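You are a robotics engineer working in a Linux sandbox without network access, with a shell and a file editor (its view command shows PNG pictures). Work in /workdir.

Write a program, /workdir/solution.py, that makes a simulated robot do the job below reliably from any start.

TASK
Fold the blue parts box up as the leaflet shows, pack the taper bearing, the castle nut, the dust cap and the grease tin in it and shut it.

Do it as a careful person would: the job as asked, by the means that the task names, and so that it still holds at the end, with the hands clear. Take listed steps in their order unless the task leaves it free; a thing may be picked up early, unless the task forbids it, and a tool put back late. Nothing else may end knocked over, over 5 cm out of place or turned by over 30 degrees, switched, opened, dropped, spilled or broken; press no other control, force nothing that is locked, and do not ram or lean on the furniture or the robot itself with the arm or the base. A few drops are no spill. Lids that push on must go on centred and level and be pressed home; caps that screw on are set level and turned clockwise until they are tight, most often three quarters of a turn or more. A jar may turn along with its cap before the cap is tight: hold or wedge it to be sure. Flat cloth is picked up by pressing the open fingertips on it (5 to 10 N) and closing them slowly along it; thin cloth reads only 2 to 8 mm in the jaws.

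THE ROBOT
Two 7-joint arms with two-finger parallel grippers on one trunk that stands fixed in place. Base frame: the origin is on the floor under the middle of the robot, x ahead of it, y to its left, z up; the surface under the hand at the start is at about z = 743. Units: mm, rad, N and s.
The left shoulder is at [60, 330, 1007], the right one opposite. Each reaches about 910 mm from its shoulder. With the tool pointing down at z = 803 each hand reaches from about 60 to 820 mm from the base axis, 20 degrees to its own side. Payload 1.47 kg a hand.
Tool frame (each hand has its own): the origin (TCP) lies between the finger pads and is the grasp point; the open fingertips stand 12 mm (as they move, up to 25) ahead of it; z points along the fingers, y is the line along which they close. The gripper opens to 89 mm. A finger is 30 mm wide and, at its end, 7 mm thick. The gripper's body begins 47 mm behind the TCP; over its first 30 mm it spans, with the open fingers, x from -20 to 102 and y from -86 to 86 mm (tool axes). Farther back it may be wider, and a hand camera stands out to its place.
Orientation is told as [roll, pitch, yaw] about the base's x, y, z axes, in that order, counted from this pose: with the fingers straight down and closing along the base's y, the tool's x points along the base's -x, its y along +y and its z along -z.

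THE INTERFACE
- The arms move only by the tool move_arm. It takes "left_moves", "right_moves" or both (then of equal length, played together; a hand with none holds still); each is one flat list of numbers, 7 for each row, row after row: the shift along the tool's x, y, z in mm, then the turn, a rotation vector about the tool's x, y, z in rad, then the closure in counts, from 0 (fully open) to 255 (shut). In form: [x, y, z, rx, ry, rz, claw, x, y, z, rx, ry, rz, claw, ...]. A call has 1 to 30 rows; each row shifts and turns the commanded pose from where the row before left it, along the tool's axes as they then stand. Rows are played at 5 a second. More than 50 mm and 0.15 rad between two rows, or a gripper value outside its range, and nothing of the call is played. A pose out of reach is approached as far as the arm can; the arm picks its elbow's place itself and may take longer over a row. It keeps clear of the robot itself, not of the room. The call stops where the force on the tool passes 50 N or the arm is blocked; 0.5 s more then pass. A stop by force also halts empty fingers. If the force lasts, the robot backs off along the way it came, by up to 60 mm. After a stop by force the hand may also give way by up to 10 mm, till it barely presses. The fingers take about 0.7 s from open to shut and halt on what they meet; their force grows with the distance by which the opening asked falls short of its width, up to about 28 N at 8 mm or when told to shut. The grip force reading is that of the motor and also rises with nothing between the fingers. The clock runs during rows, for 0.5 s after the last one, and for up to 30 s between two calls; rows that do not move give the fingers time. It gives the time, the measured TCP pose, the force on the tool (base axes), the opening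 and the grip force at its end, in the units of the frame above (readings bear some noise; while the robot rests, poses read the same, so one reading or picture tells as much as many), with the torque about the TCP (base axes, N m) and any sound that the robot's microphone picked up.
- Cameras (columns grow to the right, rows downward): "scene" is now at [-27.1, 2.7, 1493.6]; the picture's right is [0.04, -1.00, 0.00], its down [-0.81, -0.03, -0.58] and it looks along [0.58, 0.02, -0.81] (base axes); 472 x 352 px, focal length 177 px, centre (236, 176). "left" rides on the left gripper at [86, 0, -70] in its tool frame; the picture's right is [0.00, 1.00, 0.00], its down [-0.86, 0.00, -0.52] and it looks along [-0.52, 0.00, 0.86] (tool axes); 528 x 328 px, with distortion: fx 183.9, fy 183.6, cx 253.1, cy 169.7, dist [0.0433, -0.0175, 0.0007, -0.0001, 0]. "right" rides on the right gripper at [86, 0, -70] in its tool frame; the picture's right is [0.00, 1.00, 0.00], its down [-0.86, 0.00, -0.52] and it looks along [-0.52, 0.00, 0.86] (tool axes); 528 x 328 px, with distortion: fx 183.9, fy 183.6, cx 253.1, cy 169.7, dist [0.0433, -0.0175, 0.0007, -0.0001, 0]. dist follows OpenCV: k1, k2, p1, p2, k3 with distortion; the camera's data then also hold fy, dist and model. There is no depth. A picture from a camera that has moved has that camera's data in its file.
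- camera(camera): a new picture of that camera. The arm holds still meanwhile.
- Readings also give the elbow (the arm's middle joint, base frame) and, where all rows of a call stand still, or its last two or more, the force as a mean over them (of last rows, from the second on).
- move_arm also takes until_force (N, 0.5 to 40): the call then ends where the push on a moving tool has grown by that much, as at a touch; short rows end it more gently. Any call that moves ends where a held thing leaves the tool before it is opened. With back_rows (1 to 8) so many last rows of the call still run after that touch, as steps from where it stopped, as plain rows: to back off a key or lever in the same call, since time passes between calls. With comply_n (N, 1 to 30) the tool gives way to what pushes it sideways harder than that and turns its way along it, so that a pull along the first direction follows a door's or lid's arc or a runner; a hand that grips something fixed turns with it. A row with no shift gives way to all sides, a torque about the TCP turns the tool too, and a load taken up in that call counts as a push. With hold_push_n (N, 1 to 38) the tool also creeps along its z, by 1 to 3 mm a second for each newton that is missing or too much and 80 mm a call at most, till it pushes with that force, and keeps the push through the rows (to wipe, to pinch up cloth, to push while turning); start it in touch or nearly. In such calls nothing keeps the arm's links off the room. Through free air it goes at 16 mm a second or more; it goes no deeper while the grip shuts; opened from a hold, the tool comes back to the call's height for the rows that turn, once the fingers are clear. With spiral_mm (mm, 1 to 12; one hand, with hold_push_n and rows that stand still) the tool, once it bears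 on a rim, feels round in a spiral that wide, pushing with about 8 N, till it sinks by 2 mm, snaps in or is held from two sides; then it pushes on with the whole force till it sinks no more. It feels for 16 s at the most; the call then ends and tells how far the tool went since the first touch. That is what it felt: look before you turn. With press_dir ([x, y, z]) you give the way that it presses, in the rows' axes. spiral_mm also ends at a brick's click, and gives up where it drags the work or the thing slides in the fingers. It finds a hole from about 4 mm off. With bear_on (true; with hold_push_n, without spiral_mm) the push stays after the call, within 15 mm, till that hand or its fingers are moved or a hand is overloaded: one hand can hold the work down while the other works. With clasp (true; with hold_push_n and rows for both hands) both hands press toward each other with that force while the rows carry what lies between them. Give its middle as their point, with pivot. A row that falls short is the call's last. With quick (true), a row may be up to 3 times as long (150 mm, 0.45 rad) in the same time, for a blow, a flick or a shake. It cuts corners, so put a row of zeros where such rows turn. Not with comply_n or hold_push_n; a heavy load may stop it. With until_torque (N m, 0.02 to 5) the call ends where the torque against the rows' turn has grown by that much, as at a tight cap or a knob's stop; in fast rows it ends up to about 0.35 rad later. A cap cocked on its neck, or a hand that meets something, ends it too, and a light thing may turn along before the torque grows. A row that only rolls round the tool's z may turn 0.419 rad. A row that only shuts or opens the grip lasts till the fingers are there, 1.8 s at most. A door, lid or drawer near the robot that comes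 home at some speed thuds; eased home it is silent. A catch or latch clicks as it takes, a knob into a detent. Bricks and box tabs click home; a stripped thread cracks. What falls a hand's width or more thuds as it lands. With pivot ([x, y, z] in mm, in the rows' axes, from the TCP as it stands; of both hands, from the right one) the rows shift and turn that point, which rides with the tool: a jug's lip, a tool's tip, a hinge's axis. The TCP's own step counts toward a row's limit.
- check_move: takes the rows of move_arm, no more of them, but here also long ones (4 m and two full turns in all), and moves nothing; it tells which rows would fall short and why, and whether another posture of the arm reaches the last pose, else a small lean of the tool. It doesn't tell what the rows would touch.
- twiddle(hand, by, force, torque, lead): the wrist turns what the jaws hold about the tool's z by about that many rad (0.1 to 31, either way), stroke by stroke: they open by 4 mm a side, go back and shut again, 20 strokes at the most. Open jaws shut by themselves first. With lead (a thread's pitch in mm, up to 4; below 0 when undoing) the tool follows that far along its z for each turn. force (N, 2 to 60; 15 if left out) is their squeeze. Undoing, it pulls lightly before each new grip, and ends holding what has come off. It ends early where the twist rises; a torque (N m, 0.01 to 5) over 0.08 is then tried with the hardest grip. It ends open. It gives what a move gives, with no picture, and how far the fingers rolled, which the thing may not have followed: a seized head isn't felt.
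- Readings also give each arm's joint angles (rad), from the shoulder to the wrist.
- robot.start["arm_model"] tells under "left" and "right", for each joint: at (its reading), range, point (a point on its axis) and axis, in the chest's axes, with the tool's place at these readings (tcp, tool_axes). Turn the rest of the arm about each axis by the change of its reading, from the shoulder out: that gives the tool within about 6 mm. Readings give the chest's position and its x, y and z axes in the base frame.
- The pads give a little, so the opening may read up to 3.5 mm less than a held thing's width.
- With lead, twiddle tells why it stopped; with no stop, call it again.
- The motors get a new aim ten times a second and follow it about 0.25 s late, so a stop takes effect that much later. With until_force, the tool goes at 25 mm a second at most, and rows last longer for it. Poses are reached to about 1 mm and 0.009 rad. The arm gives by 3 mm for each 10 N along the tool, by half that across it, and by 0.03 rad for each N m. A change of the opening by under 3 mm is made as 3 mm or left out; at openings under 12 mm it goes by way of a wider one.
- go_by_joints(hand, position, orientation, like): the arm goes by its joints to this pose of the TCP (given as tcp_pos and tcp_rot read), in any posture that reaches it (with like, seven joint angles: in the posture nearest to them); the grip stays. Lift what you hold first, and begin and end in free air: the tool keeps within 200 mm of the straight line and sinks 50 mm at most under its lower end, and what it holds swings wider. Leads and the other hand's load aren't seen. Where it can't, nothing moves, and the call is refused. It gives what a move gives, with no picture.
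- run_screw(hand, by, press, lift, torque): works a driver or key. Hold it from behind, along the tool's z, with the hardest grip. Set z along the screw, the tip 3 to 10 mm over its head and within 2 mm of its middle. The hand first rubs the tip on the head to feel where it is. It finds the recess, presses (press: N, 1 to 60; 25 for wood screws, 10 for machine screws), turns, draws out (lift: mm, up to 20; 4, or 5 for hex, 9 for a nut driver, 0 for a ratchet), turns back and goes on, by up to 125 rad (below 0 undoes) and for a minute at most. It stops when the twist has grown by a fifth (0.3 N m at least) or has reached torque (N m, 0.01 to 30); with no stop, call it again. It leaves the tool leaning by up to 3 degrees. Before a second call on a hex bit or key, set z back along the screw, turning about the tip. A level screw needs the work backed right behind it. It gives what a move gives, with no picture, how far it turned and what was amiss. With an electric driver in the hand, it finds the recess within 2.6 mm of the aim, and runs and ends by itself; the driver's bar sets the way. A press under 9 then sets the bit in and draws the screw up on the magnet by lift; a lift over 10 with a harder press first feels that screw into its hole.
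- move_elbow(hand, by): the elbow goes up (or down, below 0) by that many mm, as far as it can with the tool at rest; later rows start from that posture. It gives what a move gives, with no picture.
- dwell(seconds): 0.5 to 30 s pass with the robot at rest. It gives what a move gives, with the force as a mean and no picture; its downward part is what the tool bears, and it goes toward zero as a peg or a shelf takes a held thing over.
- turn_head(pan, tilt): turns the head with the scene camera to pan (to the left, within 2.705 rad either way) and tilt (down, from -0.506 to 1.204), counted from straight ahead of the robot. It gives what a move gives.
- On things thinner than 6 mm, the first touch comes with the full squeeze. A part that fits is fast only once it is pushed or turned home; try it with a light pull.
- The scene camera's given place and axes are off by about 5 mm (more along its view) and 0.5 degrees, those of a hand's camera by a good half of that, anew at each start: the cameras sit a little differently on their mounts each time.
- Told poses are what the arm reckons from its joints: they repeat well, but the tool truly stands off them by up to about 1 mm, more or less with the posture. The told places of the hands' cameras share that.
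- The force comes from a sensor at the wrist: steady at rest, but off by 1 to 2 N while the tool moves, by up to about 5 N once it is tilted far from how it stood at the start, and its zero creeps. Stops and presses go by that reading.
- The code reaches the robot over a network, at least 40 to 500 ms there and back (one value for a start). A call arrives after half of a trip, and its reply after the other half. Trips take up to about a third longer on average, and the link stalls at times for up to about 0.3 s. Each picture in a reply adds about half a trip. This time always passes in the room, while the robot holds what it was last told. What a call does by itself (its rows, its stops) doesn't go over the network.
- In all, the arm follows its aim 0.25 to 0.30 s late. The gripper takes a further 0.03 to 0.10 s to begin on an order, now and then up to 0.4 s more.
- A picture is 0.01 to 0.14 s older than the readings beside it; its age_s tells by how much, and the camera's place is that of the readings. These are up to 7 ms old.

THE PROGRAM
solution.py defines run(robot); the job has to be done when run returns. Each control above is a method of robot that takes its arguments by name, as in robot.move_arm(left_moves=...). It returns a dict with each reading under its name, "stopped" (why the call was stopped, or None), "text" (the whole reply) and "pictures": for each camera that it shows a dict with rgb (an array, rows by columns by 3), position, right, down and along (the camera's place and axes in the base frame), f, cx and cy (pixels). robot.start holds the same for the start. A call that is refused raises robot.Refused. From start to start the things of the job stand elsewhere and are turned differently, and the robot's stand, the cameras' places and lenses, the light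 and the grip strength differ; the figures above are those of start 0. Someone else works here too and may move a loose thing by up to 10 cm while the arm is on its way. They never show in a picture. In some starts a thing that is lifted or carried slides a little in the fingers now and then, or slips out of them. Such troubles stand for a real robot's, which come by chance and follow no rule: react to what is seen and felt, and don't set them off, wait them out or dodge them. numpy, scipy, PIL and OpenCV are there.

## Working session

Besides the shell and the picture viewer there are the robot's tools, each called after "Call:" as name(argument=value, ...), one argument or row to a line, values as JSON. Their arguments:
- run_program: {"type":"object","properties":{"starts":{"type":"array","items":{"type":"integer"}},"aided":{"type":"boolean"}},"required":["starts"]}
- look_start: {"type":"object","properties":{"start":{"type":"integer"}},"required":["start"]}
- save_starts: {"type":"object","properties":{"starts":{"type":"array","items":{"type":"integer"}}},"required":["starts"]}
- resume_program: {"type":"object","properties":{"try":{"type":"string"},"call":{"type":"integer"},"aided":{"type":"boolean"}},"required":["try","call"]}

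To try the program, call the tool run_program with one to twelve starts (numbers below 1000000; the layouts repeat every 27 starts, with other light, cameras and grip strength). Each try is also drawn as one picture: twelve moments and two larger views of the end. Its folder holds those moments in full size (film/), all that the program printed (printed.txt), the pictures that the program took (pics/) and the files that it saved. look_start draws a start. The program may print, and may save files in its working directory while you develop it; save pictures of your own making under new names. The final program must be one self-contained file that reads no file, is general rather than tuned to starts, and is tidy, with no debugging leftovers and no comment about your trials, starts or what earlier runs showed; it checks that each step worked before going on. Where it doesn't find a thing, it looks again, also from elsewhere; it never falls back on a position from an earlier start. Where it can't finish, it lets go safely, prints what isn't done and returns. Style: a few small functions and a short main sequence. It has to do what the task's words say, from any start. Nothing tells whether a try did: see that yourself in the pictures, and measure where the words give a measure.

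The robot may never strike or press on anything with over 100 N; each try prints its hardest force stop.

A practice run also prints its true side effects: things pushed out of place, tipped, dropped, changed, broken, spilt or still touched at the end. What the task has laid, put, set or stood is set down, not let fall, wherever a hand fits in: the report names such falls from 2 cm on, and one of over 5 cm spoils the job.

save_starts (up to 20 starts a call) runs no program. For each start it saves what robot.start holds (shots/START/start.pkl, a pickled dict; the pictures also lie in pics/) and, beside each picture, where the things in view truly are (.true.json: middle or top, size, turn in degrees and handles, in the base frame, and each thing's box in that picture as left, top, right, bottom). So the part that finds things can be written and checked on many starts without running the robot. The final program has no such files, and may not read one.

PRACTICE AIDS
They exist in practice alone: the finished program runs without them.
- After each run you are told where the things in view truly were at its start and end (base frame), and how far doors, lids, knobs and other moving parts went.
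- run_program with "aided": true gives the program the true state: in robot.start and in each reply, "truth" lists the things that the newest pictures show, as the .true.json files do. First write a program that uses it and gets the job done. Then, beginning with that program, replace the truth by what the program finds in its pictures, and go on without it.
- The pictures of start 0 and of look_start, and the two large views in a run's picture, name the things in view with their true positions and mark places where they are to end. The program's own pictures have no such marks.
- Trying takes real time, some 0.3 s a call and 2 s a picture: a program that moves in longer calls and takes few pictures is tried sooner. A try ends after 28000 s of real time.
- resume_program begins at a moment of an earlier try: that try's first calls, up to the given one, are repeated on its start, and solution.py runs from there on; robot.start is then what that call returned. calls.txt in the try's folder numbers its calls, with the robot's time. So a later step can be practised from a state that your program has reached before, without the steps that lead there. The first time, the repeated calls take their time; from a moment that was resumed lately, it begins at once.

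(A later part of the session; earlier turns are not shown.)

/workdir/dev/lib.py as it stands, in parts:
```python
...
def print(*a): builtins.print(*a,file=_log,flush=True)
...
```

```bash
cd /workdir; grep -E 'DROP|WHERE|take_from_wall:|lower_part|>>' runs/057_start64/log.txt | cut -c1-130 | head -70
```

```text
 .326 707s lower_part:743 l [-180.4    0.5    1.8] F[ 0.  0. -1.] g51.1 
 .331 716s lower_part:743 l [-44.8  33.7   4.3] F[ 0.  1. -1.] g51.1 
WHERE 3 ing[-44.  34.  11.] nut[-301.   20.    9.] cap[249.  74.   9.] tin[247. 172.   9.]
DROP 101
 .358 763s take_from_wall:1232 l [-10.3   1.1 149.9] F[ 0.  0. -0.] g88.7 
 .362 765s take_from_wall:1239 l [-86.3  -2.8  57.3] F[ 0.  0. -0.] g65.5 LFE=90
 .363 768s take_from_wall:1240 l [-85.8  -3.    8.2] F[0. 0. 0.] g65.5 
 .364 770s take_from_wall:1241 l [-86.1  -3.1   8.1] F[ 0. -0. -0.] g34.4 
 .365 775s take_from_wall:1244 l [-180.6   -0.3   31.1] F[ 0.  0. -1.] g34.4 
WHERE True ing[-44.  34.  11.] nut[-180.    6.   43.] cap[249.  74.   9.] tin[247. 172.   9.]
 .367 780s lower_part:743 l [-248.1   -5.2    4. ] F[ 0.  0. -0.] g34.4 
WHERE 3 ing[-44.  34.  11.] nut[-246.    0.   15.] cap[249.  75.   9.] tin[247. 173.   9.]
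DROP 113
 .393 822s take_from_wall:1232 l [-10.    0.3 149.5] F[ 0.  0. -0.] g88.3 
WHERE False ing[-44.  34.  11.] nut[-133.   46.    9.] cap[249.  74.   9.] tin[247. 172.   9.]
WHERE 3 ing[-43.  34.  11.] nut[-132.   46.    9.] cap[250.  75.   9.] tin[247. 173.   9.]
 .417 858s lower_part:743 l [-248.1   38.9    5.1] F[ 1. -0.  0.] g30.0 
 .433 889s lower_part:743 l [-180.1   -0.5    4.4] F[ 0.  0. -1.] g30.0 
 .438 898s lower_part:743 l [-45.  -24.9   6.6] F[0. 0. 0.] g30.0 
WHERE 2 ing[-43.  34.  11.] nut[-43. -25.  12.] cap[250.  74.   9.] tin[247. 173.   9.]
 .460 934s lower_part:743 r [180.2   0.2   3.3] F[ 1. -0. -0.] g50.7 
 .465 943s lower_part:743 r [45.  33.4  6.4] F[ 0. -0. -1.] g50.7 
WHERE 1 ing[-43.  34.  11.] nut[-43. -25.  12.] cap[46. 33. 12.] tin[247. 173.   9.]
DROP 84
 .492 990s take_from_wall:1232 r [ 10.7   0.1 149.4] F[ 1. -0. -1.] g88.3 
 .496 993s take_from_wall:1239 r [86.9 -3.1 58.4] F[ 1. -0. -1.] g65.5 RFE=90
 .497 996s take_from_wall:1240 r [87.6 -2.9  7.3] F[ 0. -0. -1.] g65.5 
 .498 998s take_from_wall:1241 r [87.8 -3.5  8.6] F[ 1. -0. -2.] g48.8 
 .499 1003s take_from_wall:1244 r [180.5   0.2  33.3] F[ 1. -1. -2.] g48.8 
WHERE True ing[-43.  33.  11.] nut[-43. -26.  12.] cap[47. 33. 12.] tin[180.  -3.  54.]
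 .501 1008s lower_part:743 r [246.2   4.7   3.3] F[ 1. -1.  0.] g48.8 
WHERE 1 ing[-43.  34.  11.] nut[-44. -25.  12.] cap[46. 33. 12.] tin[246.   8.   9.]
 .522 1043s lower_part:743 r [180.1  -0.5   4.2] F[ 1. -1. -1.] g48.8 
 .527 1053s lower_part:743 r [ 44.8 -23.2   7. ] F[ 1. -0. -1.] g48.8 
WHERE 0 ing[-43.  34.  11.] nut[-44. -25.  12.] cap[46. 33. 12.] tin[ 45. -19.  12.]
```

```bash
cd /workdir; cp -r src dev/src_057; dev/B final; awk 'length>120{print FILENAME": "FNR": "length}' solution.py; grep -n -i -E 'truth|pickle|open\(|log\(|spy|inject' solution.py | grep -v np.log; python3 - <<'EOF'
import ast,re
s=open('/workdir/solution.py').read(); t=ast.parse(s)
names=set()
for n in ast.walk(t):
    if isinstance(n,(ast.FunctionDef,ast.ClassDef)): names.add(n.name)
    if isinstance(n,ast.Name) and isinstance(n.ctx,ast.Store): names.add(n.id)
    if isinstance(n,ast.alias): names.add(n.asname or n.name)
print([n for n in names if len(re.findall(r'\b'+n+r'\b',s))<2])
for f in ast.walk(t):
    if isinstance(f,ast.FunctionDef):
        st={n.id for n in ast.walk(f) if isinstance(n,ast.Name) and isinstance(n.ctx,ast.Store)}|{a.arg for a in f.args.args}
        ld={n.id for n in ast.walk(f) if isinstance(n,ast.Name) and isinstance(n.ctx,ast.Load)}
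        if st-ld-{'_'}: print(f.name,st-ld)
        if f.end_lineno-f.lineno>24: print('long',f.name,f.end_lineno-f.lineno)
EOF
```

```text
1376 lines
['run', '__init__']
long make_panels 25
long match_edges 32
```

Call:
run_program(
  starts=[200,201,202,203,204,205,206,207,208,209,210,211],
)

```text
start 200: the program ran to its end; ended at 935 s after 462 calls; force stops 0; side effects: none; picture: runs/058_start200/film.png
truly, at the start (base frame, mm): blue parts box middle [568.0, 88.0, 751.0], turned -72.0 degrees; taper bearing middle [447.0, 360.0, 758.0], turned 149.0 degrees; blue parts box inside top [569.0, 89.0, 753.0], turned -72.0 degrees; castle nut middle [535.0, 332.0, 759.0], turned 14.0 degrees; dust cap middle [736.0, -144.0, 759.0], turned -67.0 degrees; grease tin middle [605.0, -176.0, 759.0], turned -67.0 degrees; blue parts box left side middle [528.0, 210.0, 751.0], turned to 0.0 degrees (shut 90.0, open 0.0); blue parts box left front ear middle [438.0, 181.0, 751.0], turned to -0.0 degrees (shut 90.0, open 0.0); blue parts box left back ear middle [617.0, 238.0, 751.0], turned to 0.0 degrees (shut 90.0, open 0.0); blue parts box front wall middle [479.0, 60.0, 751.0], turned to -0.0 degrees (shut 90.0, open 0.0); blue parts box wall top middle [455.0, 52.0, 751.0], turned to -0.0 degrees (shut 90.0, open 0.0); blue parts box inner wall middle [432.0, 45.0, 751.0], turned to 0.0 degrees (shut 90.0, open 0.0); blue parts box right front ear middle [516.0, -63.0, 751.0], turned to -0.0 degrees (shut 90.0, open 0.0); blue parts box back wall middle [656.0, 117.0, 751.0], turned to -0.0 degrees (shut 90.0, open 0.0); blue parts box left lid wing middle [707.0, 257.0, 751.0], turned to 0.0 degrees (shut 90.0, open 0.0); blue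 parts box right side middle [607.0, -34.0, 751.0], turned to 0.0 degrees (shut 90.0, open 0.0)
truly, at the end (base frame, mm): blue parts box inside top [480.0, 5.0, 753.0], turned -97.0 degrees; blue parts box right side middle [464.0, -101.0, 773.0], turned to 90.6 degrees (shut 90.0, open 0.0); blue parts box right lid wing middle [470.0, -96.0, 776.0], turned to 94.5 degrees (shut 90.0, open 0.0); blue parts box left side middle [492.0, 110.0, 773.0], turned to 90.2 degrees (shut 90.0, open 0.0); blue parts box left lid wing middle [496.0, 104.0, 776.0], turned to 94.0 degrees (shut 90.0, open 0.0); blue parts box wall top middle [410.0, 14.0, 795.0], turned to 87.5 degrees (shut 90.0, open 0.0); blue parts box lid middle [485.0, 4.0, 792.0], turned to 94.4 degrees (shut 90.0, open 0.0); blue parts box inner wall middle [414.0, 13.0, 774.0], turned to 91.5 degrees (shut 90.0, open 0.0); blue parts box front wall middle [407.0, 14.0, 773.0], turned to 89.3 degrees (shut 90.0, open 0.0); blue parts box back wall middle [550.0, -5.0, 773.0], turned to 87.2 degrees (shut 90.0, open 0.0)
truly, parts that move: blue parts box left side turns from 90 (shut) to 0 (open) degrees: 0 at the start, 0 to 159.8 on the way, 90.2 at the end; blue parts box left front ear turns from 90 (shut) to 0 (open) degrees: -0 at the start, -75.8 to 147.7 on the way, 89.5 at the end; blue parts box left back ear turns from 90 (shut) to 0 (open) degrees: 0 at the start, -75.8 to 144.4 on the way, 89.4 at the end; blue parts box front wall turns from 90 (shut) to 0 (open) degrees: -0 at the start, -0 to 90.6 on the way, 89.3 at the end; blue parts box wall top turns from 90 (shut) to 0 (open) degrees: -0 at the start, -0 to 98.1 on the way, 87.5 at the end; blue parts box inner wall turns from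 90 (shut) to 0 (open) degrees: 0 at the start, 0 to 108.8 on the way, 91.5 at the end; blue parts box right front ear turns from 90 (shut) to 0 (open) degrees: -0 at the start, -75.6 to 142.4 on the way, 89.6 at the end; blue parts box back wall turns from 90 (shut) to 0 (open) degrees: -0 at the start, -0 to 90.6 on the way, 87.2 at the end
The box is folded, packed and shut.

start 201: the program ran to its end; ended at 1131 s after 529 calls; force stops 0; side effects: none; picture: runs/058_start201/film.png
truly, at the start (base frame, mm): blue parts box middle [473.0, -176.0, 748.0], turned -91.0 degrees; taper bearing middle [493.0, 88.0, 755.0], turned -37.0 degrees; blue parts box inside top [474.0, -176.0, 750.0], turned -91.0 degrees; castle nut middle [664.0, 45.0, 756.0], turned 115.0 degrees; dust cap middle [600.0, -386.0, 756.0], turned 14.0 degrees; grease tin middle [378.0, -446.0, 756.0], turned -49.0 degrees; blue parts box left side middle [474.0, -47.0, 748.0], turned to 0.0 degrees (shut 90.0, open 0.0); blue parts box left back ear middle [567.0, -49.0, 748.0], turned to 0.0 degrees (shut 90.0, open 0.0); blue parts box left front ear middle [379.0, -46.0, 748.0], turned to -0.0 degrees (shut 90.0, open 0.0); blue parts box left lid wing middle [658.0, -60.0, 748.0], turned to 0.0 degrees (shut 90.0, open 0.0); blue parts box back wall middle [566.0, -177.0, 748.0], turned to -0.0 degrees (shut 90.0, open 0.0); blue parts box right side middle [471.0, -304.0, 748.0], turned to 0.0 degrees (shut 90.0, open 0.0); blue parts box right front ear middle [375.0, -302.0, 748.0], turned to -0.0 degrees (shut 90.0, open 0.0); blue parts box front wall middle [379.0, -174.0, 748.0], turned to -0.0 degrees (shut 90.0, open 0.0); blue parts box right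 back ear middle [563.0, -305.0, 748.0], turned to 0.0 degrees (shut 90.0, open 0.0); blue parts box wall top middle [354.0, -174.0, 748.0], turned to -0.0 degrees (shut 90.0, open 0.0)
truly, at the end (base frame, mm): blue parts box inside top [429.0, 2.0, 750.0], turned -93.0 degrees; blue parts box left side middle [434.0, 109.0, 770.0], turned to 90.2 degrees (shut 90.0, open 0.0); blue parts box left lid wing middle [438.0, 103.0, 773.0], turned to 94.1 degrees (shut 90.0, open 0.0); blue parts box right side middle [422.0, -104.0, 770.0], turned to 90.4 degrees (shut 90.0, open 0.0); blue parts box right lid wing middle [427.0, -98.0, 773.0], turned to 96.4 degrees (shut 90.0, open 0.0); blue parts box wall top middle [359.0, 6.0, 791.0], turned to 89.4 degrees (shut 90.0, open 0.0); blue parts box lid middle [435.0, 2.0, 789.0], turned to 94.7 degrees (shut 90.0, open 0.0); blue parts box inner wall middle [363.0, 6.0, 770.0], turned to 89.7 degrees (shut 90.0, open 0.0); blue parts box front wall middle [356.0, 7.0, 770.0], turned to 89.3 degrees (shut 90.0, open 0.0); blue parts box back wall middle [500.0, -2.0, 770.0], turned to 87.2 degrees (shut 90.0, open 0.0)
truly, parts that move: blue parts box left side turns from 90 (shut) to 0 (open) degrees: 0 at the start, 0 to 159.7 on the way, 90.2 at the end; blue parts box left back ear turns from 90 (shut) to 0 (open) degrees: 0 at the start, -75.6 to 144.2 on the way, 89.4 at the end; blue parts box left front ear turns from 90 (shut) to 0 (open) degrees: -0 at the start, -75.7 to 143.4 on the way, 89.5 at the end; blue parts box left lid wing turns from 90 (shut) to 0 (open) degrees: 0 at the start, 0 to 161.7 on the way, 94.1 at the end; blue parts box back wall turns from 90 (shut) to 0 (open) degrees: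 -0 at the start, -0.9 to 90.6 on the way, 87.2 at the end; blue parts box right side turns from 90 (shut) to 0 (open) degrees: 0 at the start, 0 to 159.8 on the way, 90.4 at the end; blue parts box right front ear turns from 90 (shut) to 0 (open) degrees: -0 at the start, -75.7 to 142.7 on the way, 89.6 at the end; blue parts box front wall turns from 90 (shut) to 0 (open) degrees: -0 at the start, -0 to 90.6 on the way, 89.3 at the end
The box is folded, packed and shut.

start 202: the program ran to its end; ended at 960 s after 465 calls; force stops 0; side effects: none; picture: runs/058_start202/film.png
truly, at the start (base frame, mm): blue parts box middle [515.0, 3.0, 745.0], turned -110.0 degrees; taper bearing middle [390.0, 279.0, 752.0], turned 67.0 degrees; blue parts box inside top [517.0, 3.0, 747.0], turned -110.0 degrees; castle nut middle [610.0, 269.0, 753.0], turned 41.0 degrees; dust cap middle [333.0, -181.0, 753.0], turned 34.0 degrees; grease tin middle [556.0, -246.0, 753.0], turned 179.0 degrees; blue parts box right back ear middle [557.0, -149.0, 745.0], turned to 0.0 degrees (shut 90.0, open 0.0); blue parts box right side middle [470.0, -117.0, 745.0], turned to 0.0 degrees (shut 90.0, open 0.0); blue parts box right lid wing middle [646.0, -172.0, 745.0], turned to 0.0 degrees (shut 90.0, open 0.0); blue parts box right front ear middle [381.0, -83.0, 745.0], turned to -0.0 degrees (shut 90.0, open 0.0); blue parts box back wall middle [602.0, -29.0, 745.0], turned to -0.0 degrees (shut 90.0, open 0.0); blue parts box left front ear middle [470.0, 157.0, 745.0], turned to -0.0 degrees (shut 90.0, open 0.0); blue parts box lid middle [685.0, -60.0, 745.0], turned to 0.0 degrees (shut 90.0, open 0.0); blue parts box front wall middle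 [428.0, 36.0, 745.0], turned to -0.0 degrees (shut 90.0, open 0.0); blue parts box inner wall middle [381.0, 53.0, 745.0], turned to 0.0 degrees (shut 90.0, open 0.0); blue parts box wall top middle [404.0, 45.0, 745.0], turned to -0.0 degrees (shut 90.0, open 0.0)
truly, at the end (base frame, mm): blue parts box inside top [473.0, -9.0, 747.0], turned -102.0 degrees; blue parts box right side middle [450.0, -113.0, 767.0], turned to 90.5 degrees (shut 90.0, open 0.0); blue parts box right lid wing middle [455.0, -108.0, 770.0], turned to 94.9 degrees (shut 90.0, open 0.0); blue parts box left side middle [493.0, 96.0, 767.0], turned to 89.8 degrees (shut 90.0, open 0.0); blue parts box left lid wing middle [497.0, 89.0, 770.0], turned to 93.3 degrees (shut 90.0, open 0.0); blue parts box wall top middle [404.0, 5.0, 789.0], turned to 86.5 degrees (shut 90.0, open 0.0); blue parts box lid middle [478.0, -10.0, 786.0], turned to 94.6 degrees (shut 90.0, open 0.0); blue parts box inner wall middle [408.0, 5.0, 768.0], turned to 92.5 degrees (shut 90.0, open 0.0); blue parts box front wall middle [401.0, 6.0, 767.0], turned to 89.3 degrees (shut 90.0, open 0.0); blue parts box back wall middle [542.0, -23.0, 767.0], turned to 87.2 degrees (shut 90.0, open 0.0); leaflet middle [807.0, 340.0, 877.0], turned -99.0 degrees
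truly, parts that move: blue parts box right back ear turns from 90 (shut) to 0 (open) degrees: 0 at the start, -74.6 to 149.9 on the way, 89.4 at the end; blue parts box right side turns from 90 (shut) to 0 (open) degrees: 0 at the start, 0 to 159.4 on the way, 90.5 at the end; blue parts box right lid wing turns from 90 (shut) to 0 (open) degrees: 0 at the start, 0 to 163.3 on the way, 94.9 at the end; blue parts box right front ear turns from 90 (shut) to 0 (open) degrees: -0 at the start, -74.7 to 142 on the way, 89.6 at the end; blue parts box back wall turns from 90 (shut) to 0 (open) degrees: -0 at the start, -0 to 90.6 on the way, 87.2 at the end; blue parts box left front ear turns from 90 (shut) to 0 (open) degrees: -0 at the start, -75.9 to 145.4 on the way, 89.5 at the end; blue parts box lid turns from 90 (shut) to 0 (open) degrees: 0 at the start, 0 to 94.6 on the way, 94.6 at the end; blue parts box front wall turns from 90 (shut) to 0 (open) degrees: -0 at the start, -0 to 90.6 on the way, 89.3 at the end
The box is folded, packed and shut.

start 203: the program ran to its end; ended at 905 s after 465 calls; force stops 0; side effects: none; picture: runs/058_start203/film.png
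truly, at the start (base frame, mm): blue parts box middle [540.0, -53.0, 747.0], turned -110.0 degrees; taper bearing middle [519.0, 209.0, 753.0], turned 130.0 degrees; blue parts box inside top [542.0, -54.0, 748.0], turned -110.0 degrees; castle nut middle [613.0, 174.0, 754.0], turned 89.0 degrees; dust cap middle [463.0, -249.0, 754.0], turned 110.0 degrees; grease tin middle [616.0, -303.0, 754.0], turned 37.0 degrees; blue parts box left front ear middle [495.0, 100.0, 747.0], turned to -0.0 degrees (shut 90.0, open 0.0); blue parts box inner wall middle [407.0, -4.0, 747.0], turned to 0.0 degrees (shut 90.0, open 0.0); blue parts box wall top middle [430.0, -12.0, 747.0], turned to -0.0 degrees (shut 90.0, open 0.0); blue parts box front wall middle [453.0, -21.0, 747.0], turned to -0.0 degrees (shut 90.0, open 0.0); blue parts box left side middle [585.0, 67.0, 747.0], turned to 0.0 degrees (shut 90.0, open 0.0); blue parts box right front ear middle [406.0, -140.0, 747.0], turned to -0.0 degrees (shut 90.0, open 0.0); blue parts box right side middle [496.0, -173.0, 747.0], turned to 0.0 degrees (shut 90.0, open 0.0); blue parts box left back ear middle [672.0, 34.0, 747.0], turned to 0.0 degrees (shut 90.0, open 0.0); blue parts box back wall middle [628.0, -86.0, 747.0], turned to -0.0 degrees (shut 90.0, open 0.0); blue parts box right back ear middle [583.0, -205.0, 747.0], turned to 0.0 degrees (shut 90.0, open 0.0)
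truly, at the end (base frame, mm): blue parts box right lid wing middle [505.0, -105.0, 772.0], turned to 91.5 degrees (shut 90.0, open 0.0); blue parts box right side middle [500.0, -110.0, 768.0], turned to 89.4 degrees (shut 90.0, open 0.0); blue parts box left side middle [500.0, 103.0, 768.0], turned to 89.8 degrees (shut 90.0, open 0.0); blue parts box left lid wing middle [504.0, 98.0, 772.0], turned to 92.5 degrees (shut 90.0, open 0.0); blue parts box wall top middle [431.0, -3.0, 790.0], turned to 87.9 degrees (shut 90.0, open 0.0); blue parts box lid middle [507.0, -3.0, 788.0], turned to 94.4 degrees (shut 90.0, open 0.0); blue parts box inner wall middle [435.0, -3.0, 769.0], turned to 91.2 degrees (shut 90.0, open 0.0); blue parts box front wall middle [428.0, -3.0, 768.0], turned to 89.3 degrees (shut 90.0, open 0.0); blue parts box back wall middle [572.0, -3.0, 768.0], turned to 87.2 degrees (shut 90.0, open 0.0)
truly, parts that move: blue parts box left front ear turns from 90 (shut) to 0 (open) degrees: -0 at the start, -75.7 to 142.5 on the way, 89.5 at the end; blue parts box inner wall turns from 90 (shut) to 0 (open) degrees: 0 at the start, 0 to 108.7 on the way, 91.2 at the end; blue parts box wall top turns from 90 (shut) to 0 (open) degrees: -0 at the start, -0 to 97.9 on the way, 87.9 at the end; blue parts box front wall turns from 90 (shut) to 0 (open) degrees: -0 at the start, -0 to 90.6 on the way, 89.3 at the end; blue parts box left side turns from 90 (shut) to 0 (open) degrees: 0 at the start, 0 to 159.8 on the way, 89.8 at the end; blue parts box right front ear turns from 90 (shut) to 0 (open) degrees: -0 at the start, -74.7 to 145.7 on the way, 89.5 at the end; blue parts box right side turns from 90 (shut) to 0 (open) degrees: 0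 at the start, 0 to 159.5 on the way, 89.4 at the end; blue parts box left back ear turns from 90 (shut) to 0 (open) degrees: 0 at the start, -75.7 to 142.8 on the way, 89.3 at the end
The box is folded, packed and shut.

start 204: the program ran to its end; ended at 1075 s after 479 calls; force stops 0; side effects: none; picture: runs/058_start204/film.png
truly, at the start (base frame, mm): blue parts box middle [553.0, 82.0, 745.0], turned -66.0 degrees; taper bearing middle [506.0, 316.0, 751.0], turned 116.0 degrees; blue parts box inside top [555.0, 83.0, 746.0], turned -66.0 degrees; castle nut middle [655.0, 371.0, 752.0], turned 159.0 degrees; dust cap middle [459.0, -169.0, 752.0], turned -49.0 degrees; grease tin middle [644.0, -118.0, 752.0], turned -16.0 degrees; blue parts box right front ear middle [519.0, -74.0, 745.0], turned to -0.0 degrees (shut 90.0, open 0.0); blue parts box inner wall middle [423.0, 23.0, 745.0], turned to 0.0 degrees (shut 90.0, open 0.0); blue parts box wall top middle [445.0, 33.0, 745.0], turned to -0.0 degrees (shut 90.0, open 0.0); blue parts box left side middle [500.0, 199.0, 745.0], turned to 0.0 degrees (shut 90.0, open 0.0); blue parts box front wall middle [468.0, 44.0, 745.0], turned to -0.0 degrees (shut 90.0, open 0.0); blue parts box right side middle [606.0, -34.0, 745.0], turned to 0.0 degrees (shut 90.0, open 0.0); blue parts box left front ear middle [413.0, 159.0, 745.0], turned to -0.0 degrees (shut 90.0, open 0.0); blue parts box left back ear middle [584.0, 237.0, 745.0], turned to 0.0 degrees (shut 90.0, open 0.0); blue parts box left lid wing middle [672.0, 266.0, 745.0], turned to 0.0 degrees (shut 90.0, open 0.0); blue parts box back wall middle [638.0, 121.0, 745.0], turned to -0.0 degrees (shut 90.0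, open 0.0)
truly, at the end (base frame, mm): blue parts box inside top [480.0, 2.0, 746.0], turned -91.0 degrees; blue parts box left side middle [481.0, 109.0, 766.0], turned to 89.9 degrees (shut 90.0, open 0.0); blue parts box right side middle [475.0, -104.0, 766.0], turned to 90.2 degrees (shut 90.0, open 0.0); blue parts box left lid wing middle [485.0, 102.0, 770.0], turned to 97.2 degrees (shut 90.0, open 0.0); blue parts box right lid wing middle [480.0, -98.0, 769.0], turned to 95.7 degrees (shut 90.0, open 0.0); blue parts box wall top middle [409.0, 4.0, 788.0], turned to 87.9 degrees (shut 90.0, open 0.0); blue parts box lid middle [485.0, 2.0, 786.0], turned to 94.5 degrees (shut 90.0, open 0.0); blue parts box inner wall middle [413.0, 4.0, 767.0], turned to 91.1 degrees (shut 90.0, open 0.0); blue parts box front wall middle [406.0, 4.0, 766.0], turned to 89.3 degrees (shut 90.0, open 0.0); blue parts box back wall middle [551.0, 0.0, 766.0], turned to 87.2 degrees (shut 90.0, open 0.0)
truly, parts that move: blue parts box right front ear turns from 90 (shut) to 0 (open) degrees: -0 at the start, -76 to 143.1 on the way, 89.5 at the end; blue parts box inner wall turns from 90 (shut) to 0 (open) degrees: 0 at the start, 0 to 109.2 on the way, 91.1 at the end; blue parts box wall top turns from 90 (shut) to 0 (open) degrees: -0 at the start, -0 to 97.9 on the way, 87.9 at the end; blue parts box left side turns from 90 (shut) to 0 (open) degrees: 0 at the start, 0 to 159.7 on the way, 89.9 at the end; blue parts box front wall turns from 90 (shut) to 0 (open) degrees: -0 at the start, -0 to 90.6 on the way, 89.3 at the end; blue parts box right side turns from 90 (shut) to 0 (open) degrees: 0 at the start, 0 to 159.9 on the way, 90.2 at the end; blue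 parts box left front ear turns from 90 (shut) to 0 (open) degrees: -0 at the start, -75.5 to 143.4 on the way, 89.5 at the end; blue parts box left back ear turns from 90 (shut) to 0 (open) degrees: 0 at the start, -75.5 to 146.7 on the way, 89.3 at the end
The box is folded, packed and shut.

start 205: the program ran to its end; ended at 1076 s after 458 calls; force stops 0; side effects: none; picture: runs/058_start205/film.png
truly, at the start (base frame, mm): blue parts box middle [574.0, -78.0, 742.0], turned -119.0 degrees; taper bearing middle [604.0, 117.0, 748.0], turned -155.0 degrees; blue parts box inside top [576.0, -79.0, 743.0], turned -119.0 degrees; castle nut middle [500.0, 157.0, 749.0], turned -162.0 degrees; dust cap middle [467.0, -380.0, 750.0], turned 105.0 degrees; grease tin middle [691.0, -440.0, 749.0], turned -73.0 degrees; blue parts box inner wall middle [450.0, -9.0, 742.0], turned to 0.0 degrees (shut 90.0, open 0.0); blue parts box left front ear middle [553.0, 80.0, 742.0], turned to -0.0 degrees (shut 90.0, open 0.0); blue parts box wall top middle [471.0, -21.0, 742.0], turned to -0.0 degrees (shut 90.0, open 0.0); blue parts box front wall middle [493.0, -33.0, 742.0], turned to -0.0 degrees (shut 90.0, open 0.0); blue parts box right side middle [512.0, -190.0, 742.0], turned to 0.0 degrees (shut 90.0, open 0.0); blue parts box left side middle [637.0, 34.0, 742.0], turned to 0.0 degrees (shut 90.0, open 0.0); blue parts box right front ear middle [429.0, -144.0, 742.0], turned to -0.0 degrees (shut 90.0, open 0.0); blue parts box right back ear middle [593.0, -235.0, 742.0], turned to 0.0 degrees (shut 90.0, open 0.0); blue parts box right lid wing middle [677.0, -271.0, 742.0], turned to 0.0 degrees (shut 90.0, open 0.0);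 blue parts box left back ear middle [717.0, -12.0, 742.0], turned to 0.0 degrees (shut 90.0, open 0.0)
truly, at the end (base frame, mm): blue parts box inside top [482.0, 1.0, 743.0], turned -90.0 degrees; blue parts box right side middle [480.0, -105.0, 764.0], turned to 90.5 degrees (shut 90.0, open 0.0); blue parts box right lid wing middle [485.0, -100.0, 767.0], turned to 94.5 degrees (shut 90.0, open 0.0); blue parts box left side middle [481.0, 107.0, 764.0], turned to 90.3 degrees (shut 90.0, open 0.0); blue parts box left lid wing middle [486.0, 102.0, 767.0], turned to 93.5 degrees (shut 90.0, open 0.0); blue parts box wall top middle [412.0, 1.0, 785.0], turned to 87.7 degrees (shut 90.0, open 0.0); blue parts box lid middle [488.0, 1.0, 783.0], turned to 94.4 degrees (shut 90.0, open 0.0); blue parts box inner wall middle [416.0, 1.0, 764.0], turned to 91.4 degrees (shut 90.0, open 0.0); blue parts box front wall middle [409.0, 2.0, 764.0], turned to 89.3 degrees (shut 90.0, open 0.0); blue parts box back wall middle [553.0, 1.0, 764.0], turned to 87.2 degrees (shut 90.0, open 0.0)
truly, parts that move: blue parts box inner wall turns from 90 (shut) to 0 (open) degrees: 0 at the start, 0 to 108.9 on the way, 91.4 at the end; blue parts box left front ear turns from 90 (shut) to 0 (open) degrees: -0 at the start, -76.1 to 143.1 on the way, 89.5 at the end; blue parts box wall top turns from 90 (shut) to 0 (open) degrees: -0 at the start, -0 to 98.5 on the way, 87.7 at the end; blue parts box front wall turns from 90 (shut) to 0 (open) degrees: -0 at the start, -0 to 90.6 on the way, 89.3 at the end; blue parts box right side turns from 90 (shut) to 0 (open) degrees: 0 at the start, 0 to 159.3 on the way, 90.5 at the end; blue parts box left side turns from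 90 (shut) to 0 (open) degrees: 0 at the start, 0 to 159.9 on the way, 90.3 at the end; blue parts box right front ear turns from 90 (shut) to 0 (open) degrees: -0 at the start, -74.4 to 141.7 on the way, 89.6 at the end; blue parts box right back ear turns from 90 (shut) to 0 (open) degrees: 0 at the start, -74.4 to 145 on the way, 89.4 at the end
The box is folded, packed and shut.

start 206: the program ran to its end; ended at 951 s after 436 calls; force stops 0; side effects: none; picture: runs/058_start206/film.png
truly, at the start (base frame, mm): blue parts box middle [589.0, -101.0, 735.0], turned -91.0 degrees; taper bearing middle [478.0, 121.0, 741.0], turned -140.0 degrees; blue parts box inside top [591.0, -101.0, 736.0], turned -91.0 degrees; castle nut middle [626.0, 163.0, 742.0], turned 149.0 degrees; dust cap middle [493.0, -340.0, 743.0], turned -11.0 degrees; grease tin middle [595.0, -423.0, 742.0], turned 12.0 degrees; blue parts box left front ear middle [497.0, 29.0, 735.0], turned to -0.0 degrees (shut 90.0, open 0.0); blue parts box left side middle [592.0, 27.0, 735.0], turned to 0.0 degrees (shut 90.0, open 0.0); blue parts box inner wall middle [446.0, -98.0, 735.0], turned to 0.0 degrees (shut 90.0, open 0.0); blue parts box wall top middle [471.0, -98.0, 735.0], turned to -0.0 degrees (shut 90.0, open 0.0); blue parts box front wall middle [496.0, -99.0, 735.0], turned to -0.0 degrees (shut 90.0, open 0.0); blue parts box left back ear middle [685.0, 24.0, 735.0], turned to 0.0 degrees (shut 90.0, open 0.0); blue parts box right front ear middle [490.0, -227.0, 735.0], turned to -0.0 degrees (shut 90.0, open 0.0); blue parts box back wall middle [682.0, -103.0, 735.0], turned to -0.0 degrees (shut 90.0, open 0.0); blue parts box right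 side middle [586.0, -229.0, 735.0], turned to 0.0 degrees (shut 90.0, open 0.0); blue parts box left lid wing middle [776.0, 12.0, 735.0], turned to 0.0 degrees (shut 90.0, open 0.0)
truly, at the end (base frame, mm): blue parts box inside top [502.0, -38.0, 736.0], turned -93.0 degrees; blue parts box right side middle [496.0, -144.0, 756.0], turned to 89.9 degrees (shut 90.0, open 0.0); blue parts box right lid wing middle [501.0, -138.0, 760.0], turned to 94.2 degrees (shut 90.0, open 0.0); blue parts box left side middle [506.0, 69.0, 756.0], turned to 89.4 degrees (shut 90.0, open 0.0); blue parts box left lid wing middle [510.0, 63.0, 760.0], turned to 93.9 degrees (shut 90.0, open 0.0); blue parts box wall top middle [432.0, -34.0, 778.0], turned to 87.2 degrees (shut 90.0, open 0.0); blue parts box lid middle [508.0, -38.0, 776.0], turned to 94.4 degrees (shut 90.0, open 0.0); blue parts box inner wall middle [436.0, -35.0, 757.0], turned to 91.9 degrees (shut 90.0, open 0.0); blue parts box front wall middle [429.0, -34.0, 756.0], turned to 89.3 degrees (shut 90.0, open 0.0); blue parts box back wall middle [573.0, -41.0, 756.0], turned to 87.2 degrees (shut 90.0, open 0.0)
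truly, parts that move: blue parts box left front ear turns from 90 (shut) to 0 (open) degrees: -0 at the start, -76.2 to 142.4 on the way, 89.5 at the end; blue parts box left side turns from 90 (shut) to 0 (open) degrees: 0 at the start, 0 to 159.9 on the way, 89.4 at the end; blue parts box inner wall turns from 90 (shut) to 0 (open) degrees: 0 at the start, 0 to 108.7 on the way, 91.9 at the end; blue parts box wall top turns from 90 (shut) to 0 (open) degrees: -0 at the start, -0 to 97.9 on the way, 87.2 at the end; blue parts box front wall turns from 90 (shut) to 0 (open) degrees: -0 at the start, -0 to 90.6 on the way, 89.3 at the end; blue parts box left back ear turns from 90 (shut) to 0 (open) degrees: 0 at the start, -76.2 to 141.1 on the way, 89.3 at the end; blue parts box right front ear turns from 90 (shut) to 0 (open) degrees: -0 at the start, -75.3 to 146.5 on the way, 89.5 at the end; blue parts box back wall turns from 90 (shut) to 0 (open) degrees: -0 at the start, -0.8 to 90.6 on the way, 87.2 at the end
The box is folded, packed and shut.

start 207: the program ran to its end; ended at 1073 s after 449 calls; force stops 0; side effects: none; picture: runs/058_start207/film.png
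truly, at the start (base frame, mm): blue parts box middle [524.0, -83.0, 737.0], turned -85.0 degrees; taper bearing middle [783.0, 234.0, 743.0], turned 105.0 degrees; blue parts box inside top [526.0, -83.0, 738.0], turned -85.0 degrees; castle nut middle [488.0, 126.0, 744.0], turned 178.0 degrees; dust cap middle [576.0, -286.0, 745.0], turned -128.0 degrees; grease tin middle [679.0, -292.0, 744.0], turned -104.0 degrees; blue parts box left front ear middle [418.0, 36.0, 737.0], turned to -0.0 degrees (shut 90.0, open 0.0); blue parts box left side middle [513.0, 45.0, 737.0], turned to 0.0 degrees (shut 90.0, open 0.0); blue parts box right front ear middle [441.0, -219.0, 737.0], turned to -0.0 degrees (shut 90.0, open 0.0); blue parts box right side middle [536.0, -211.0, 737.0], turned to 0.0 degrees (shut 90.0, open 0.0); blue parts box inner wall middle [382.0, -96.0, 737.0], turned to 0.0 degrees (shut 90.0, open 0.0); blue parts box wall top middle [407.0, -94.0, 737.0], turned to -0.0 degrees (shut 90.0, open 0.0); blue parts box left back ear middle [605.0, 53.0, 737.0], turned to 0.0 degrees (shut 90.0, open 0.0); blue parts box front wall middle [431.0, -92.0, 737.0], turned to -0.0 degrees (shut 90.0, open 0.0); blue parts box right back ear middle [628.0, -202.0, 737.0], turned to 0.0 degrees (shut 90.0, open 0.0); blue parts box left lid wing middle [697.0, 51.0, 737.0], turned to 0.0 degrees (shut 90.0, open 0.0)
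truly, at the end (base frame, mm): blue parts box inside top [482.0, -1.0, 738.0], turned -92.0 degrees; blue parts box right lid wing middle [482.0, -102.0, 762.0], turned to 93.3 degrees (shut 90.0, open 0.0); blue parts box right side middle [477.0, -107.0, 759.0], turned to 90.4 degrees (shut 90.0, open 0.0); blue parts box left lid wing middle [489.0, 100.0, 762.0], turned to 94.2 degrees (shut 90.0, open 0.0); blue parts box left side middle [485.0, 106.0, 759.0], turned to 90.0 degrees (shut 90.0, open 0.0); blue parts box lid middle [488.0, -1.0, 778.0], turned to 94.0 degrees (shut 90.0, open 0.0); blue parts box wall top middle [412.0, 2.0, 780.0], turned to 86.7 degrees (shut 90.0, open 0.0); blue parts box inner wall middle [416.0, 2.0, 759.0], turned to 92.3 degrees (shut 90.0, open 0.0); blue parts box front wall middle [409.0, 2.0, 759.0], turned to 89.3 degrees (shut 90.0, open 0.0); blue parts box back wall middle [553.0, -3.0, 759.0], turned to 87.1 degrees (shut 90.0, open 0.0)
truly, parts that move: blue parts box left front ear turns from 90 (shut) to 0 (open) degrees: -0 at the start, -74.2 to 144.9 on the way, 89.5 at the end; blue parts box left side turns from 90 (shut) to 0 (open) degrees: 0 at the start, 0 to 159.3 on the way, 90 at the end; blue parts box right front ear turns from 90 (shut) to 0 (open) degrees: -0 at the start, -74.2 to 142.1 on the way, 89.6 at the end; blue parts box right side turns from 90 (shut) to 0 (open) degrees: 0 at the start, 0 to 159.3 on the way, 90.4 at the end; blue parts box inner wall turns from 90 (shut) to 0 (open) degrees: 0 at the start, 0 to 108.8 on the way, 92.3 at the end; blue parts box wall top turns from 90 (shut) to 0 (open) degrees: -0 at the start, -0 to 98.4 on the way, 86.7 at the end; blue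 parts box left back ear turns from 90 (shut) to 0 (open) degrees: 0 at the start, -74.1 to 144.8 on the way, 89.3 at the end; blue parts box front wall turns from 90 (shut) to 0 (open) degrees: -0 at the start, -0 to 90.6 on the way, 89.3 at the end
The box is folded, packed and shut.

start 208: the program ran to its end; ended at 1097 s after 466 calls; force stops 0; side effects: none; picture: runs/058_start208/film.png
truly, at the start (base frame, mm): blue parts box middle [488.0, 148.0, 747.0], turned -90.0 degrees; taper bearing middle [361.0, 448.0, 753.0], turned -39.0 degrees; blue parts box inside top [490.0, 148.0, 748.0], turned -90.0 degrees; castle nut middle [531.0, 531.0, 754.0], turned 180.0 degrees; dust cap middle [460.0, -60.0, 755.0], turned -21.0 degrees; grease tin middle [592.0, -121.0, 754.0], turned -97.0 degrees; blue parts box left side middle [487.0, 276.0, 747.0], turned to 0.0 degrees (shut 90.0, open 0.0); blue parts box right front ear middle [393.0, 20.0, 747.0], turned to -0.0 degrees (shut 90.0, open 0.0); blue parts box left front ear middle [392.0, 276.0, 747.0], turned to -0.0 degrees (shut 90.0, open 0.0); blue parts box right side middle [489.0, 20.0, 747.0], turned to 0.0 degrees (shut 90.0, open 0.0); blue parts box left back ear middle [580.0, 276.0, 747.0], turned to 0.0 degrees (shut 90.0, open 0.0); blue parts box front wall middle [395.0, 148.0, 747.0], turned to -0.0 degrees (shut 90.0, open 0.0); blue parts box wall top middle [370.0, 148.0, 747.0], turned to -0.0 degrees (shut 90.0, open 0.0); blue parts box inner wall middle [346.0, 147.0, 747.0], turned to 0.0 degrees (shut 90.0, open 0.0); blue parts box right back ear middle [581.0, 21.0, 747.0], turned to 0.0 degrees (shut 90.0, open 0.0); blue parts box left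 lid wing middle [672.0, 267.0, 747.0], turned to 0.0 degrees (shut 90.0, open 0.0)
truly, at the end (base frame, mm): blue parts box inside top [479.0, 1.0, 748.0], turned -92.0 degrees; blue parts box right side middle [474.0, -106.0, 769.0], turned to 90.7 degrees (shut 90.0, open 0.0); blue parts box right lid wing middle [479.0, -100.0, 772.0], turned to 97.0 degrees (shut 90.0, open 0.0); blue parts box left side middle [480.0, 107.0, 769.0], turned to 90.7 degrees (shut 90.0, open 0.0); blue parts box left lid wing middle [485.0, 100.0, 772.0], turned to 98.5 degrees (shut 90.0, open 0.0); blue parts box wall top middle [408.0, 3.0, 790.0], turned to 87.2 degrees (shut 90.0, open 0.0); blue parts box lid middle [484.0, 0.0, 788.0], turned to 94.6 degrees (shut 90.0, open 0.0); blue parts box inner wall middle [412.0, 2.0, 769.0], turned to 91.9 degrees (shut 90.0, open 0.0); blue parts box front wall middle [405.0, 3.0, 769.0], turned to 89.3 degrees (shut 90.0, open 0.0); blue parts box back wall middle [550.0, -1.0, 769.0], turned to 87.2 degrees (shut 90.0, open 0.0)
truly, parts that move: blue parts box left side turns from 90 (shut) to 0 (open) degrees: 0 at the start, 0 to 159.6 on the way, 90.7 at the end; blue parts box right front ear turns from 90 (shut) to 0 (open) degrees: -0 at the start, -76 to 140.3 on the way, 89.6 at the end; blue parts box left front ear turns from 90 (shut) to 0 (open) degrees: -0 at the start, -75.2 to 140.7 on the way, 89.6 at the end; blue parts box right side turns from 90 (shut) to 0 (open) degrees: 0 at the start, 0 to 159.8 on the way, 90.7 at the end; blue parts box left back ear turns from 90 (shut) to 0 (open) degrees: 0 at the start, -75.2 to 148.5 on the way, 89.4 at the end; blue parts box front wall turns from 90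 (shut) to 0 (open) degrees: -0 at the start, -0 to 90.6 on the way, 89.3 at the end; blue parts box wall top turns from 90 (shut) to 0 (open) degrees: -0 at the start, -0 to 98.5 on the way, 87.2 at the end; blue parts box inner wall turns from 90 (shut) to 0 (open) degrees: 0 at the start, 0 to 108.8 on the way, 91.9 at the end
The box is folded, packed and shut.

start 209: the program ran to its end; ended at 910 s after 437 calls; force stops 0; side effects: none; picture: runs/058_start209/film.png
truly, at the start (base frame, mm): blue parts box middle [584.0, -159.0, 740.0], turned -94.0 degrees; taper bearing middle [786.0, 18.0, 747.0], turned -111.0 degrees; blue parts box inside top [586.0, -159.0, 742.0], turned -94.0 degrees; castle nut middle [589.0, 116.0, 748.0], turned -113.0 degrees; dust cap middle [547.0, -401.0, 748.0], turned -9.0 degrees; grease tin middle [416.0, -367.0, 748.0], turned 155.0 degrees; blue parts box left front ear middle [498.0, -25.0, 740.0], turned to -0.0 degrees (shut 90.0, open 0.0); blue parts box right front ear middle [481.0, -281.0, 740.0], turned to -0.0 degrees (shut 90.0, open 0.0); blue parts box right side middle [576.0, -287.0, 740.0], turned to 0.0 degrees (shut 90.0, open 0.0); blue parts box left side middle [593.0, -31.0, 740.0], turned to 0.0 degrees (shut 90.0, open 0.0); blue parts box inner wall middle [442.0, -150.0, 740.0], turned to -0.0 degrees (shut 90.0, open 0.0); blue parts box wall top middle [466.0, -151.0, 740.0], turned to -0.0 degrees (shut 90.0, open 0.0); blue parts box right back ear middle [668.0, -293.0, 740.0], turned to 0.0 degrees (shut 90.0, open 0.0); blue parts box front wall middle [491.0, -153.0, 740.0], turned to -0.0 degrees (shut 90.0, open 0.0); blue parts box left back ear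 middle [685.0, -38.0, 740.0], turned to 0.0 degrees (shut 90.0, open 0.0); blue parts box back wall middle [677.0, -165.0, 740.0], turned to -0.0 degrees (shut 90.0, open 0.0)
truly, at the end (base frame, mm): blue parts box inside top [531.0, -41.0, 742.0], turned -89.0 degrees; blue parts box right side middle [530.0, -147.0, 762.0], turned to 90.5 degrees (shut 90.0, open 0.0); blue parts box left side middle [528.0, 66.0, 762.0], turned to 90.1 degrees (shut 90.0, open 0.0); blue parts box right lid wing middle [535.0, -141.0, 765.0], turned to 95.8 degrees (shut 90.0, open 0.0); blue parts box left lid wing middle [533.0, 60.0, 765.0], turned to 94.8 degrees (shut 90.0, open 0.0); blue parts box wall top middle [460.0, -42.0, 784.0], turned to 87.7 degrees (shut 90.0, open 0.0); blue parts box lid middle [536.0, -41.0, 782.0], turned to 94.3 degrees (shut 90.0, open 0.0); blue parts box inner wall middle [464.0, -42.0, 763.0], turned to 91.4 degrees (shut 90.0, open 0.0); blue parts box front wall middle [457.0, -42.0, 762.0], turned to 89.3 degrees (shut 90.0, open 0.0); blue parts box back wall middle [602.0, -40.0, 762.0], turned to 87.2 degrees (shut 90.0, open 0.0)
truly, parts that move: blue parts box left front ear turns from 90 (shut) to 0 (open) degrees: -0 at the start, -76.3 to 144.7 on the way, 89.5 at the end; blue parts box right front ear turns from 90 (shut) to 0 (open) degrees: -0 at the start, -76.1 to 142.3 on the way, 89.6 at the end; blue parts box right side turns from 90 (shut) to 0 (open) degrees: 0 at the start, 0 to 159.9 on the way, 90.5 at the end; blue parts box left side turns from 90 (shut) to 0 (open) degrees: 0 at the start, 0 to 159.9 on the way, 90.1 at the end; blue parts box inner wall turns from 90 (shut) to 0 (open) degrees: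 -0 at the start, -0 to 109.5 on the way, 91.4 at the end; blue parts box wall top turns from 90 (shut) to 0 (open) degrees: -0 at the start, -0 to 98.5 on the way, 87.7 at the end; blue parts box right back ear turns from 90 (shut) to 0 (open) degrees: 0 at the start, -76 to 146.2 on the way, 89.4 at the end; blue parts box front wall turns from 90 (shut) to 0 (open) degrees: -0 at the start, -0 to 90.6 on the way, 89.3 at the end
The box is folded, packed and shut.

start 210: the program ran to its end; ended at 1082 s after 531 calls; force stops 0; side effects: none; picture: runs/058_start210/film.png
truly, at the start (base frame, mm): blue parts box middle [523.0, 94.0, 738.0], turned -112.0 degrees; taper bearing middle [594.0, 316.0, 744.0], turned 141.0 degrees; blue parts box inside top [525.0, 93.0, 739.0], turned -112.0 degrees; castle nut middle [508.0, 346.0, 745.0], turned 170.0 degrees; dust cap middle [544.0, -143.0, 746.0], turned -71.0 degrees; grease tin middle [670.0, -182.0, 745.0], turned -150.0 degrees; blue parts box right side middle [474.0, -25.0, 738.0], turned to 0.0 degrees (shut 90.0, open 0.0); blue parts box right back ear middle [560.0, -60.0, 738.0], turned to 0.0 degrees (shut 90.0, open 0.0); blue parts box inner wall middle [392.0, 148.0, 738.0], turned to -0.0 degrees (shut 90.0, open 0.0); blue parts box wall top middle [414.0, 139.0, 738.0], turned to -0.0 degrees (shut 90.0, open 0.0); blue parts box left front ear middle [484.0, 249.0, 738.0], turned to -0.0 degrees (shut 90.0, open 0.0); blue parts box right front ear middle [386.0, 12.0, 738.0], turned to -0.0 degrees (shut 90.0, open 0.0); blue parts box front wall middle [437.0, 130.0, 738.0], turned to -0.0 degrees (shut 90.0, open 0.0); blue parts box left side middle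 [572.0, 212.0, 738.0], turned to 0.0 degrees (shut 90.0, open 0.0); blue parts box right lid wing middle [648.0, -86.0, 738.0], turned to 0.0 degrees (shut 90.0, open 0.0); blue parts box back wall middle [610.0, 58.0, 738.0], turned to -0.0 degrees (shut 90.0, open 0.0)
truly, at the end (base frame, mm): blue parts box inside top [498.0, 0.0, 739.0], turned -89.0 degrees; blue parts box right side middle [499.0, -106.0, 760.0], turned to 90.2 degrees (shut 90.0, open 0.0); blue parts box right lid wing middle [503.0, -100.0, 762.0], turned to 94.1 degrees (shut 90.0, open 0.0); blue parts box left side middle [493.0, 107.0, 760.0], turned to 90.5 degrees (shut 90.0, open 0.0); blue parts box wall top middle [427.0, -1.0, 781.0], turned to 87.9 degrees (shut 90.0, open 0.0); blue parts box lid middle [503.0, 0.0, 778.0], turned to 94.8 degrees (shut 90.0, open 0.0); blue parts box inner wall middle [431.0, -1.0, 760.0], turned to 91.2 degrees (shut 90.0, open 0.0); blue parts box front wall middle [424.0, -1.0, 760.0], turned to 89.3 degrees (shut 90.0, open 0.0); blue parts box back wall middle [569.0, 2.0, 760.0], turned to 87.2 degrees (shut 90.0, open 0.0)
truly, parts that move: blue parts box right side turns from 90 (shut) to 0 (open) degrees: 0 at the start, 0 to 159.9 on the way, 90.2 at the end; blue parts box right back ear turns from 90 (shut) to 0 (open) degrees: 0 at the start, -76 to 143.9 on the way, 89.4 at the end; blue parts box inner wall turns from 90 (shut) to 0 (open) degrees: -0 at the start, -0 to 108.6 on the way, 91.2 at the end; blue parts box wall top turns from 90 (shut) to 0 (open) degrees: -0 at the start, -0 to 98.5 on the way, 87.9 at the end; blue parts box left front ear turns from 90 (shut) to 0 (open) degrees: -0 at the start, -75.3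 to 141.3 on the way, 89.6 at the end; blue parts box right front ear turns from 90 (shut) to 0 (open) degrees: -0 at the start, -76 to 142.5 on the way, 89.5 at the end; blue parts box front wall turns from 90 (shut) to 0 (open) degrees: -0 at the start, -0 to 90.6 on the way, 89.3 at the end; blue parts box left side turns from 90 (shut) to 0 (open) degrees: 0 at the start, 0 to 159.6 on the way, 90.5 at the end
The box is folded, packed and shut.

start 211: the program ran to its end; ended at 1001 s after 465 calls; force stops 0; side effects: none; picture: runs/058_start211/film.png
truly, at the start (base frame, mm): blue parts box middle [574.0, -116.0, 732.0], turned -126.0 degrees; taper bearing middle [424.0, 72.0, 739.0], turned -5.0 degrees; blue parts box inside top [575.0, -117.0, 734.0], turned -126.0 degrees; castle nut middle [602.0, 94.0, 740.0], turned -139.0 degrees; dust cap middle [377.0, -308.0, 740.0], turned -134.0 degrees; grease tin middle [541.0, -463.0, 740.0], turned 39.0 degrees; blue parts box inner wall middle [458.0, -33.0, 732.0], turned to 0.0 degrees (shut 90.0, open 0.0); blue parts box left front ear middle [571.0, 43.0, 732.0], turned to -0.0 degrees (shut 90.0, open 0.0); blue parts box right side middle [499.0, -220.0, 732.0], turned to 0.0 degrees (shut 90.0, open 0.0); blue parts box wall top middle [478.0, -47.0, 732.0], turned to -0.0 degrees (shut 90.0, open 0.0); blue parts box right back ear middle [574.0, -274.0, 732.0], turned to 0.0 degrees (shut 90.0, open 0.0); blue parts box front wall middle [498.0, -62.0, 732.0], turned to -0.0 degrees (shut 90.0, open 0.0); blue parts box right front ear middle [422.0, -165.0, 732.0], turned to -0.0 degrees (shut 90.0, open 0.0); blue parts box right lid wing middle [654.0, -319.0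, 732.0], turned to 0.0 degrees (shut 90.0, open 0.0); blue parts box left side middle [649.0, -12.0, 732.0], turned to 0.0 degrees (shut 90.0, open 0.0); blue parts box back wall middle [650.0, -171.0, 732.0], turned to -0.0 degrees (shut 90.0, open 0.0)
truly, at the end (base frame, mm): blue parts box inside top [425.0, -92.0, 734.0], turned -102.0 degrees; blue parts box right lid wing middle [408.0, -192.0, 758.0], turned to 93.7 degrees (shut 90.0, open 0.0); blue parts box right side middle [402.0, -196.0, 754.0], turned to 90.4 degrees (shut 90.0, open 0.0); blue parts box left side middle [445.0, 12.0, 754.0], turned to 90.0 degrees (shut 90.0, open 0.0); blue parts box left lid wing middle [449.0, 6.0, 758.0], turned to 94.0 degrees (shut 90.0, open 0.0); blue parts box lid middle [431.0, -93.0, 774.0], turned to 94.1 degrees (shut 90.0, open 0.0); blue parts box wall top middle [357.0, -78.0, 776.0], turned to 87.5 degrees (shut 90.0, open 0.0); blue parts box lid flap middle [365.0, -80.0, 755.0], turned to 85.4 degrees (shut 90.0, open 0.0); blue parts box inner wall middle [360.0, -79.0, 755.0], turned to 91.5 degrees (shut 90.0, open 0.0); blue parts box front wall middle [353.0, -78.0, 754.0], turned to 89.3 degrees (shut 90.0, open 0.0); blue parts box back wall middle [495.0, -107.0, 754.0], turned to 87.2 degrees (shut 90.0, open 0.0)
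truly, parts that move: blue parts box inner wall turns from 90 (shut) to 0 (open) degrees: 0 at the start, 0 to 108.9 on the way, 91.5 at the end; blue parts box left front ear turns from 90 (shut) to 0 (open) degrees: -0 at the start, -75.3 to 143.6 on the way, 89.5 at the end; blue parts box right side turns from 90 (shut) to 0 (open) degrees: 0 at the start, 0 to 159.4 on the way, 90.4 at the end; blue parts box wall top turns from 90 (shut) to 0 (open) degrees: -0 at the start, -0 to 97.9 on the way, 87.5 at the end; blue parts box right back ear turns from 90 (shut) to 0 (open) degrees: 0 at the start, -74.6 to 147.6 on the way, 89.4 at the end; blue parts box front wall turns from 90 (shut) to 0 (open) degrees: -0 at the start, -0 to 90.6 on the way, 89.3 at the end; blue parts box right front ear turns from 90 (shut) to 0 (open) degrees: -0 at the start, -74.7 to 141.8 on the way, 89.6 at the end; blue parts box right lid wing turns from 90 (shut) to 0 (open) degrees: 0 at the start, -1.1 to 161.1 on the way, 93.7 at the end
The box is folded, packed and shut.
```

```bash
cd /workdir; cmp solution.py runs/058_start200/solution.py && echo same; ls runs/058_start200 runs/058_start200/film; ls runs/058_start200/pics | grep png | tail -22 | tr '\n' ' '; echo; ls runs/058_start200/pics | grep -c png; tail -3 runs/058_start200/calls.txt; cut -d' ' -f4- runs/058_*/calls.txt | cut -c1-60 | sort | uniq -c | sort -rn | head
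```

```text
same
runs/058_start200:
calls.txt
film
film.png
pics
printed.txt
solution.py

runs/058_start200/film:
00_0s.png
01_36s.png
02_69s.png
03_113s.png
04_175s.png
05_274s.png
06_387s.png
07_537s.png
08_662s.png
09_745s.png
10_811s.png
11_935s.png
443_left.png 444_right.png 450_left.png 451_right.png 452_left.png 454_right.png 459_scene.png 460_left.png 461_right.png 463_right.png 471_left.png 472_right.png 478_left.png 479_right.png 480_left.png 481_right.png 488_left.png 489_right.png 496_left.png 497_right.png 512_left.png 513_right.png 
123
460 934.9 s dwell
461 935.0 s camera
462 935.1 s camera
   3461 move_arm
   1471 camera
    518 go_by_joints
    180 dwell
     12 turn_head
```

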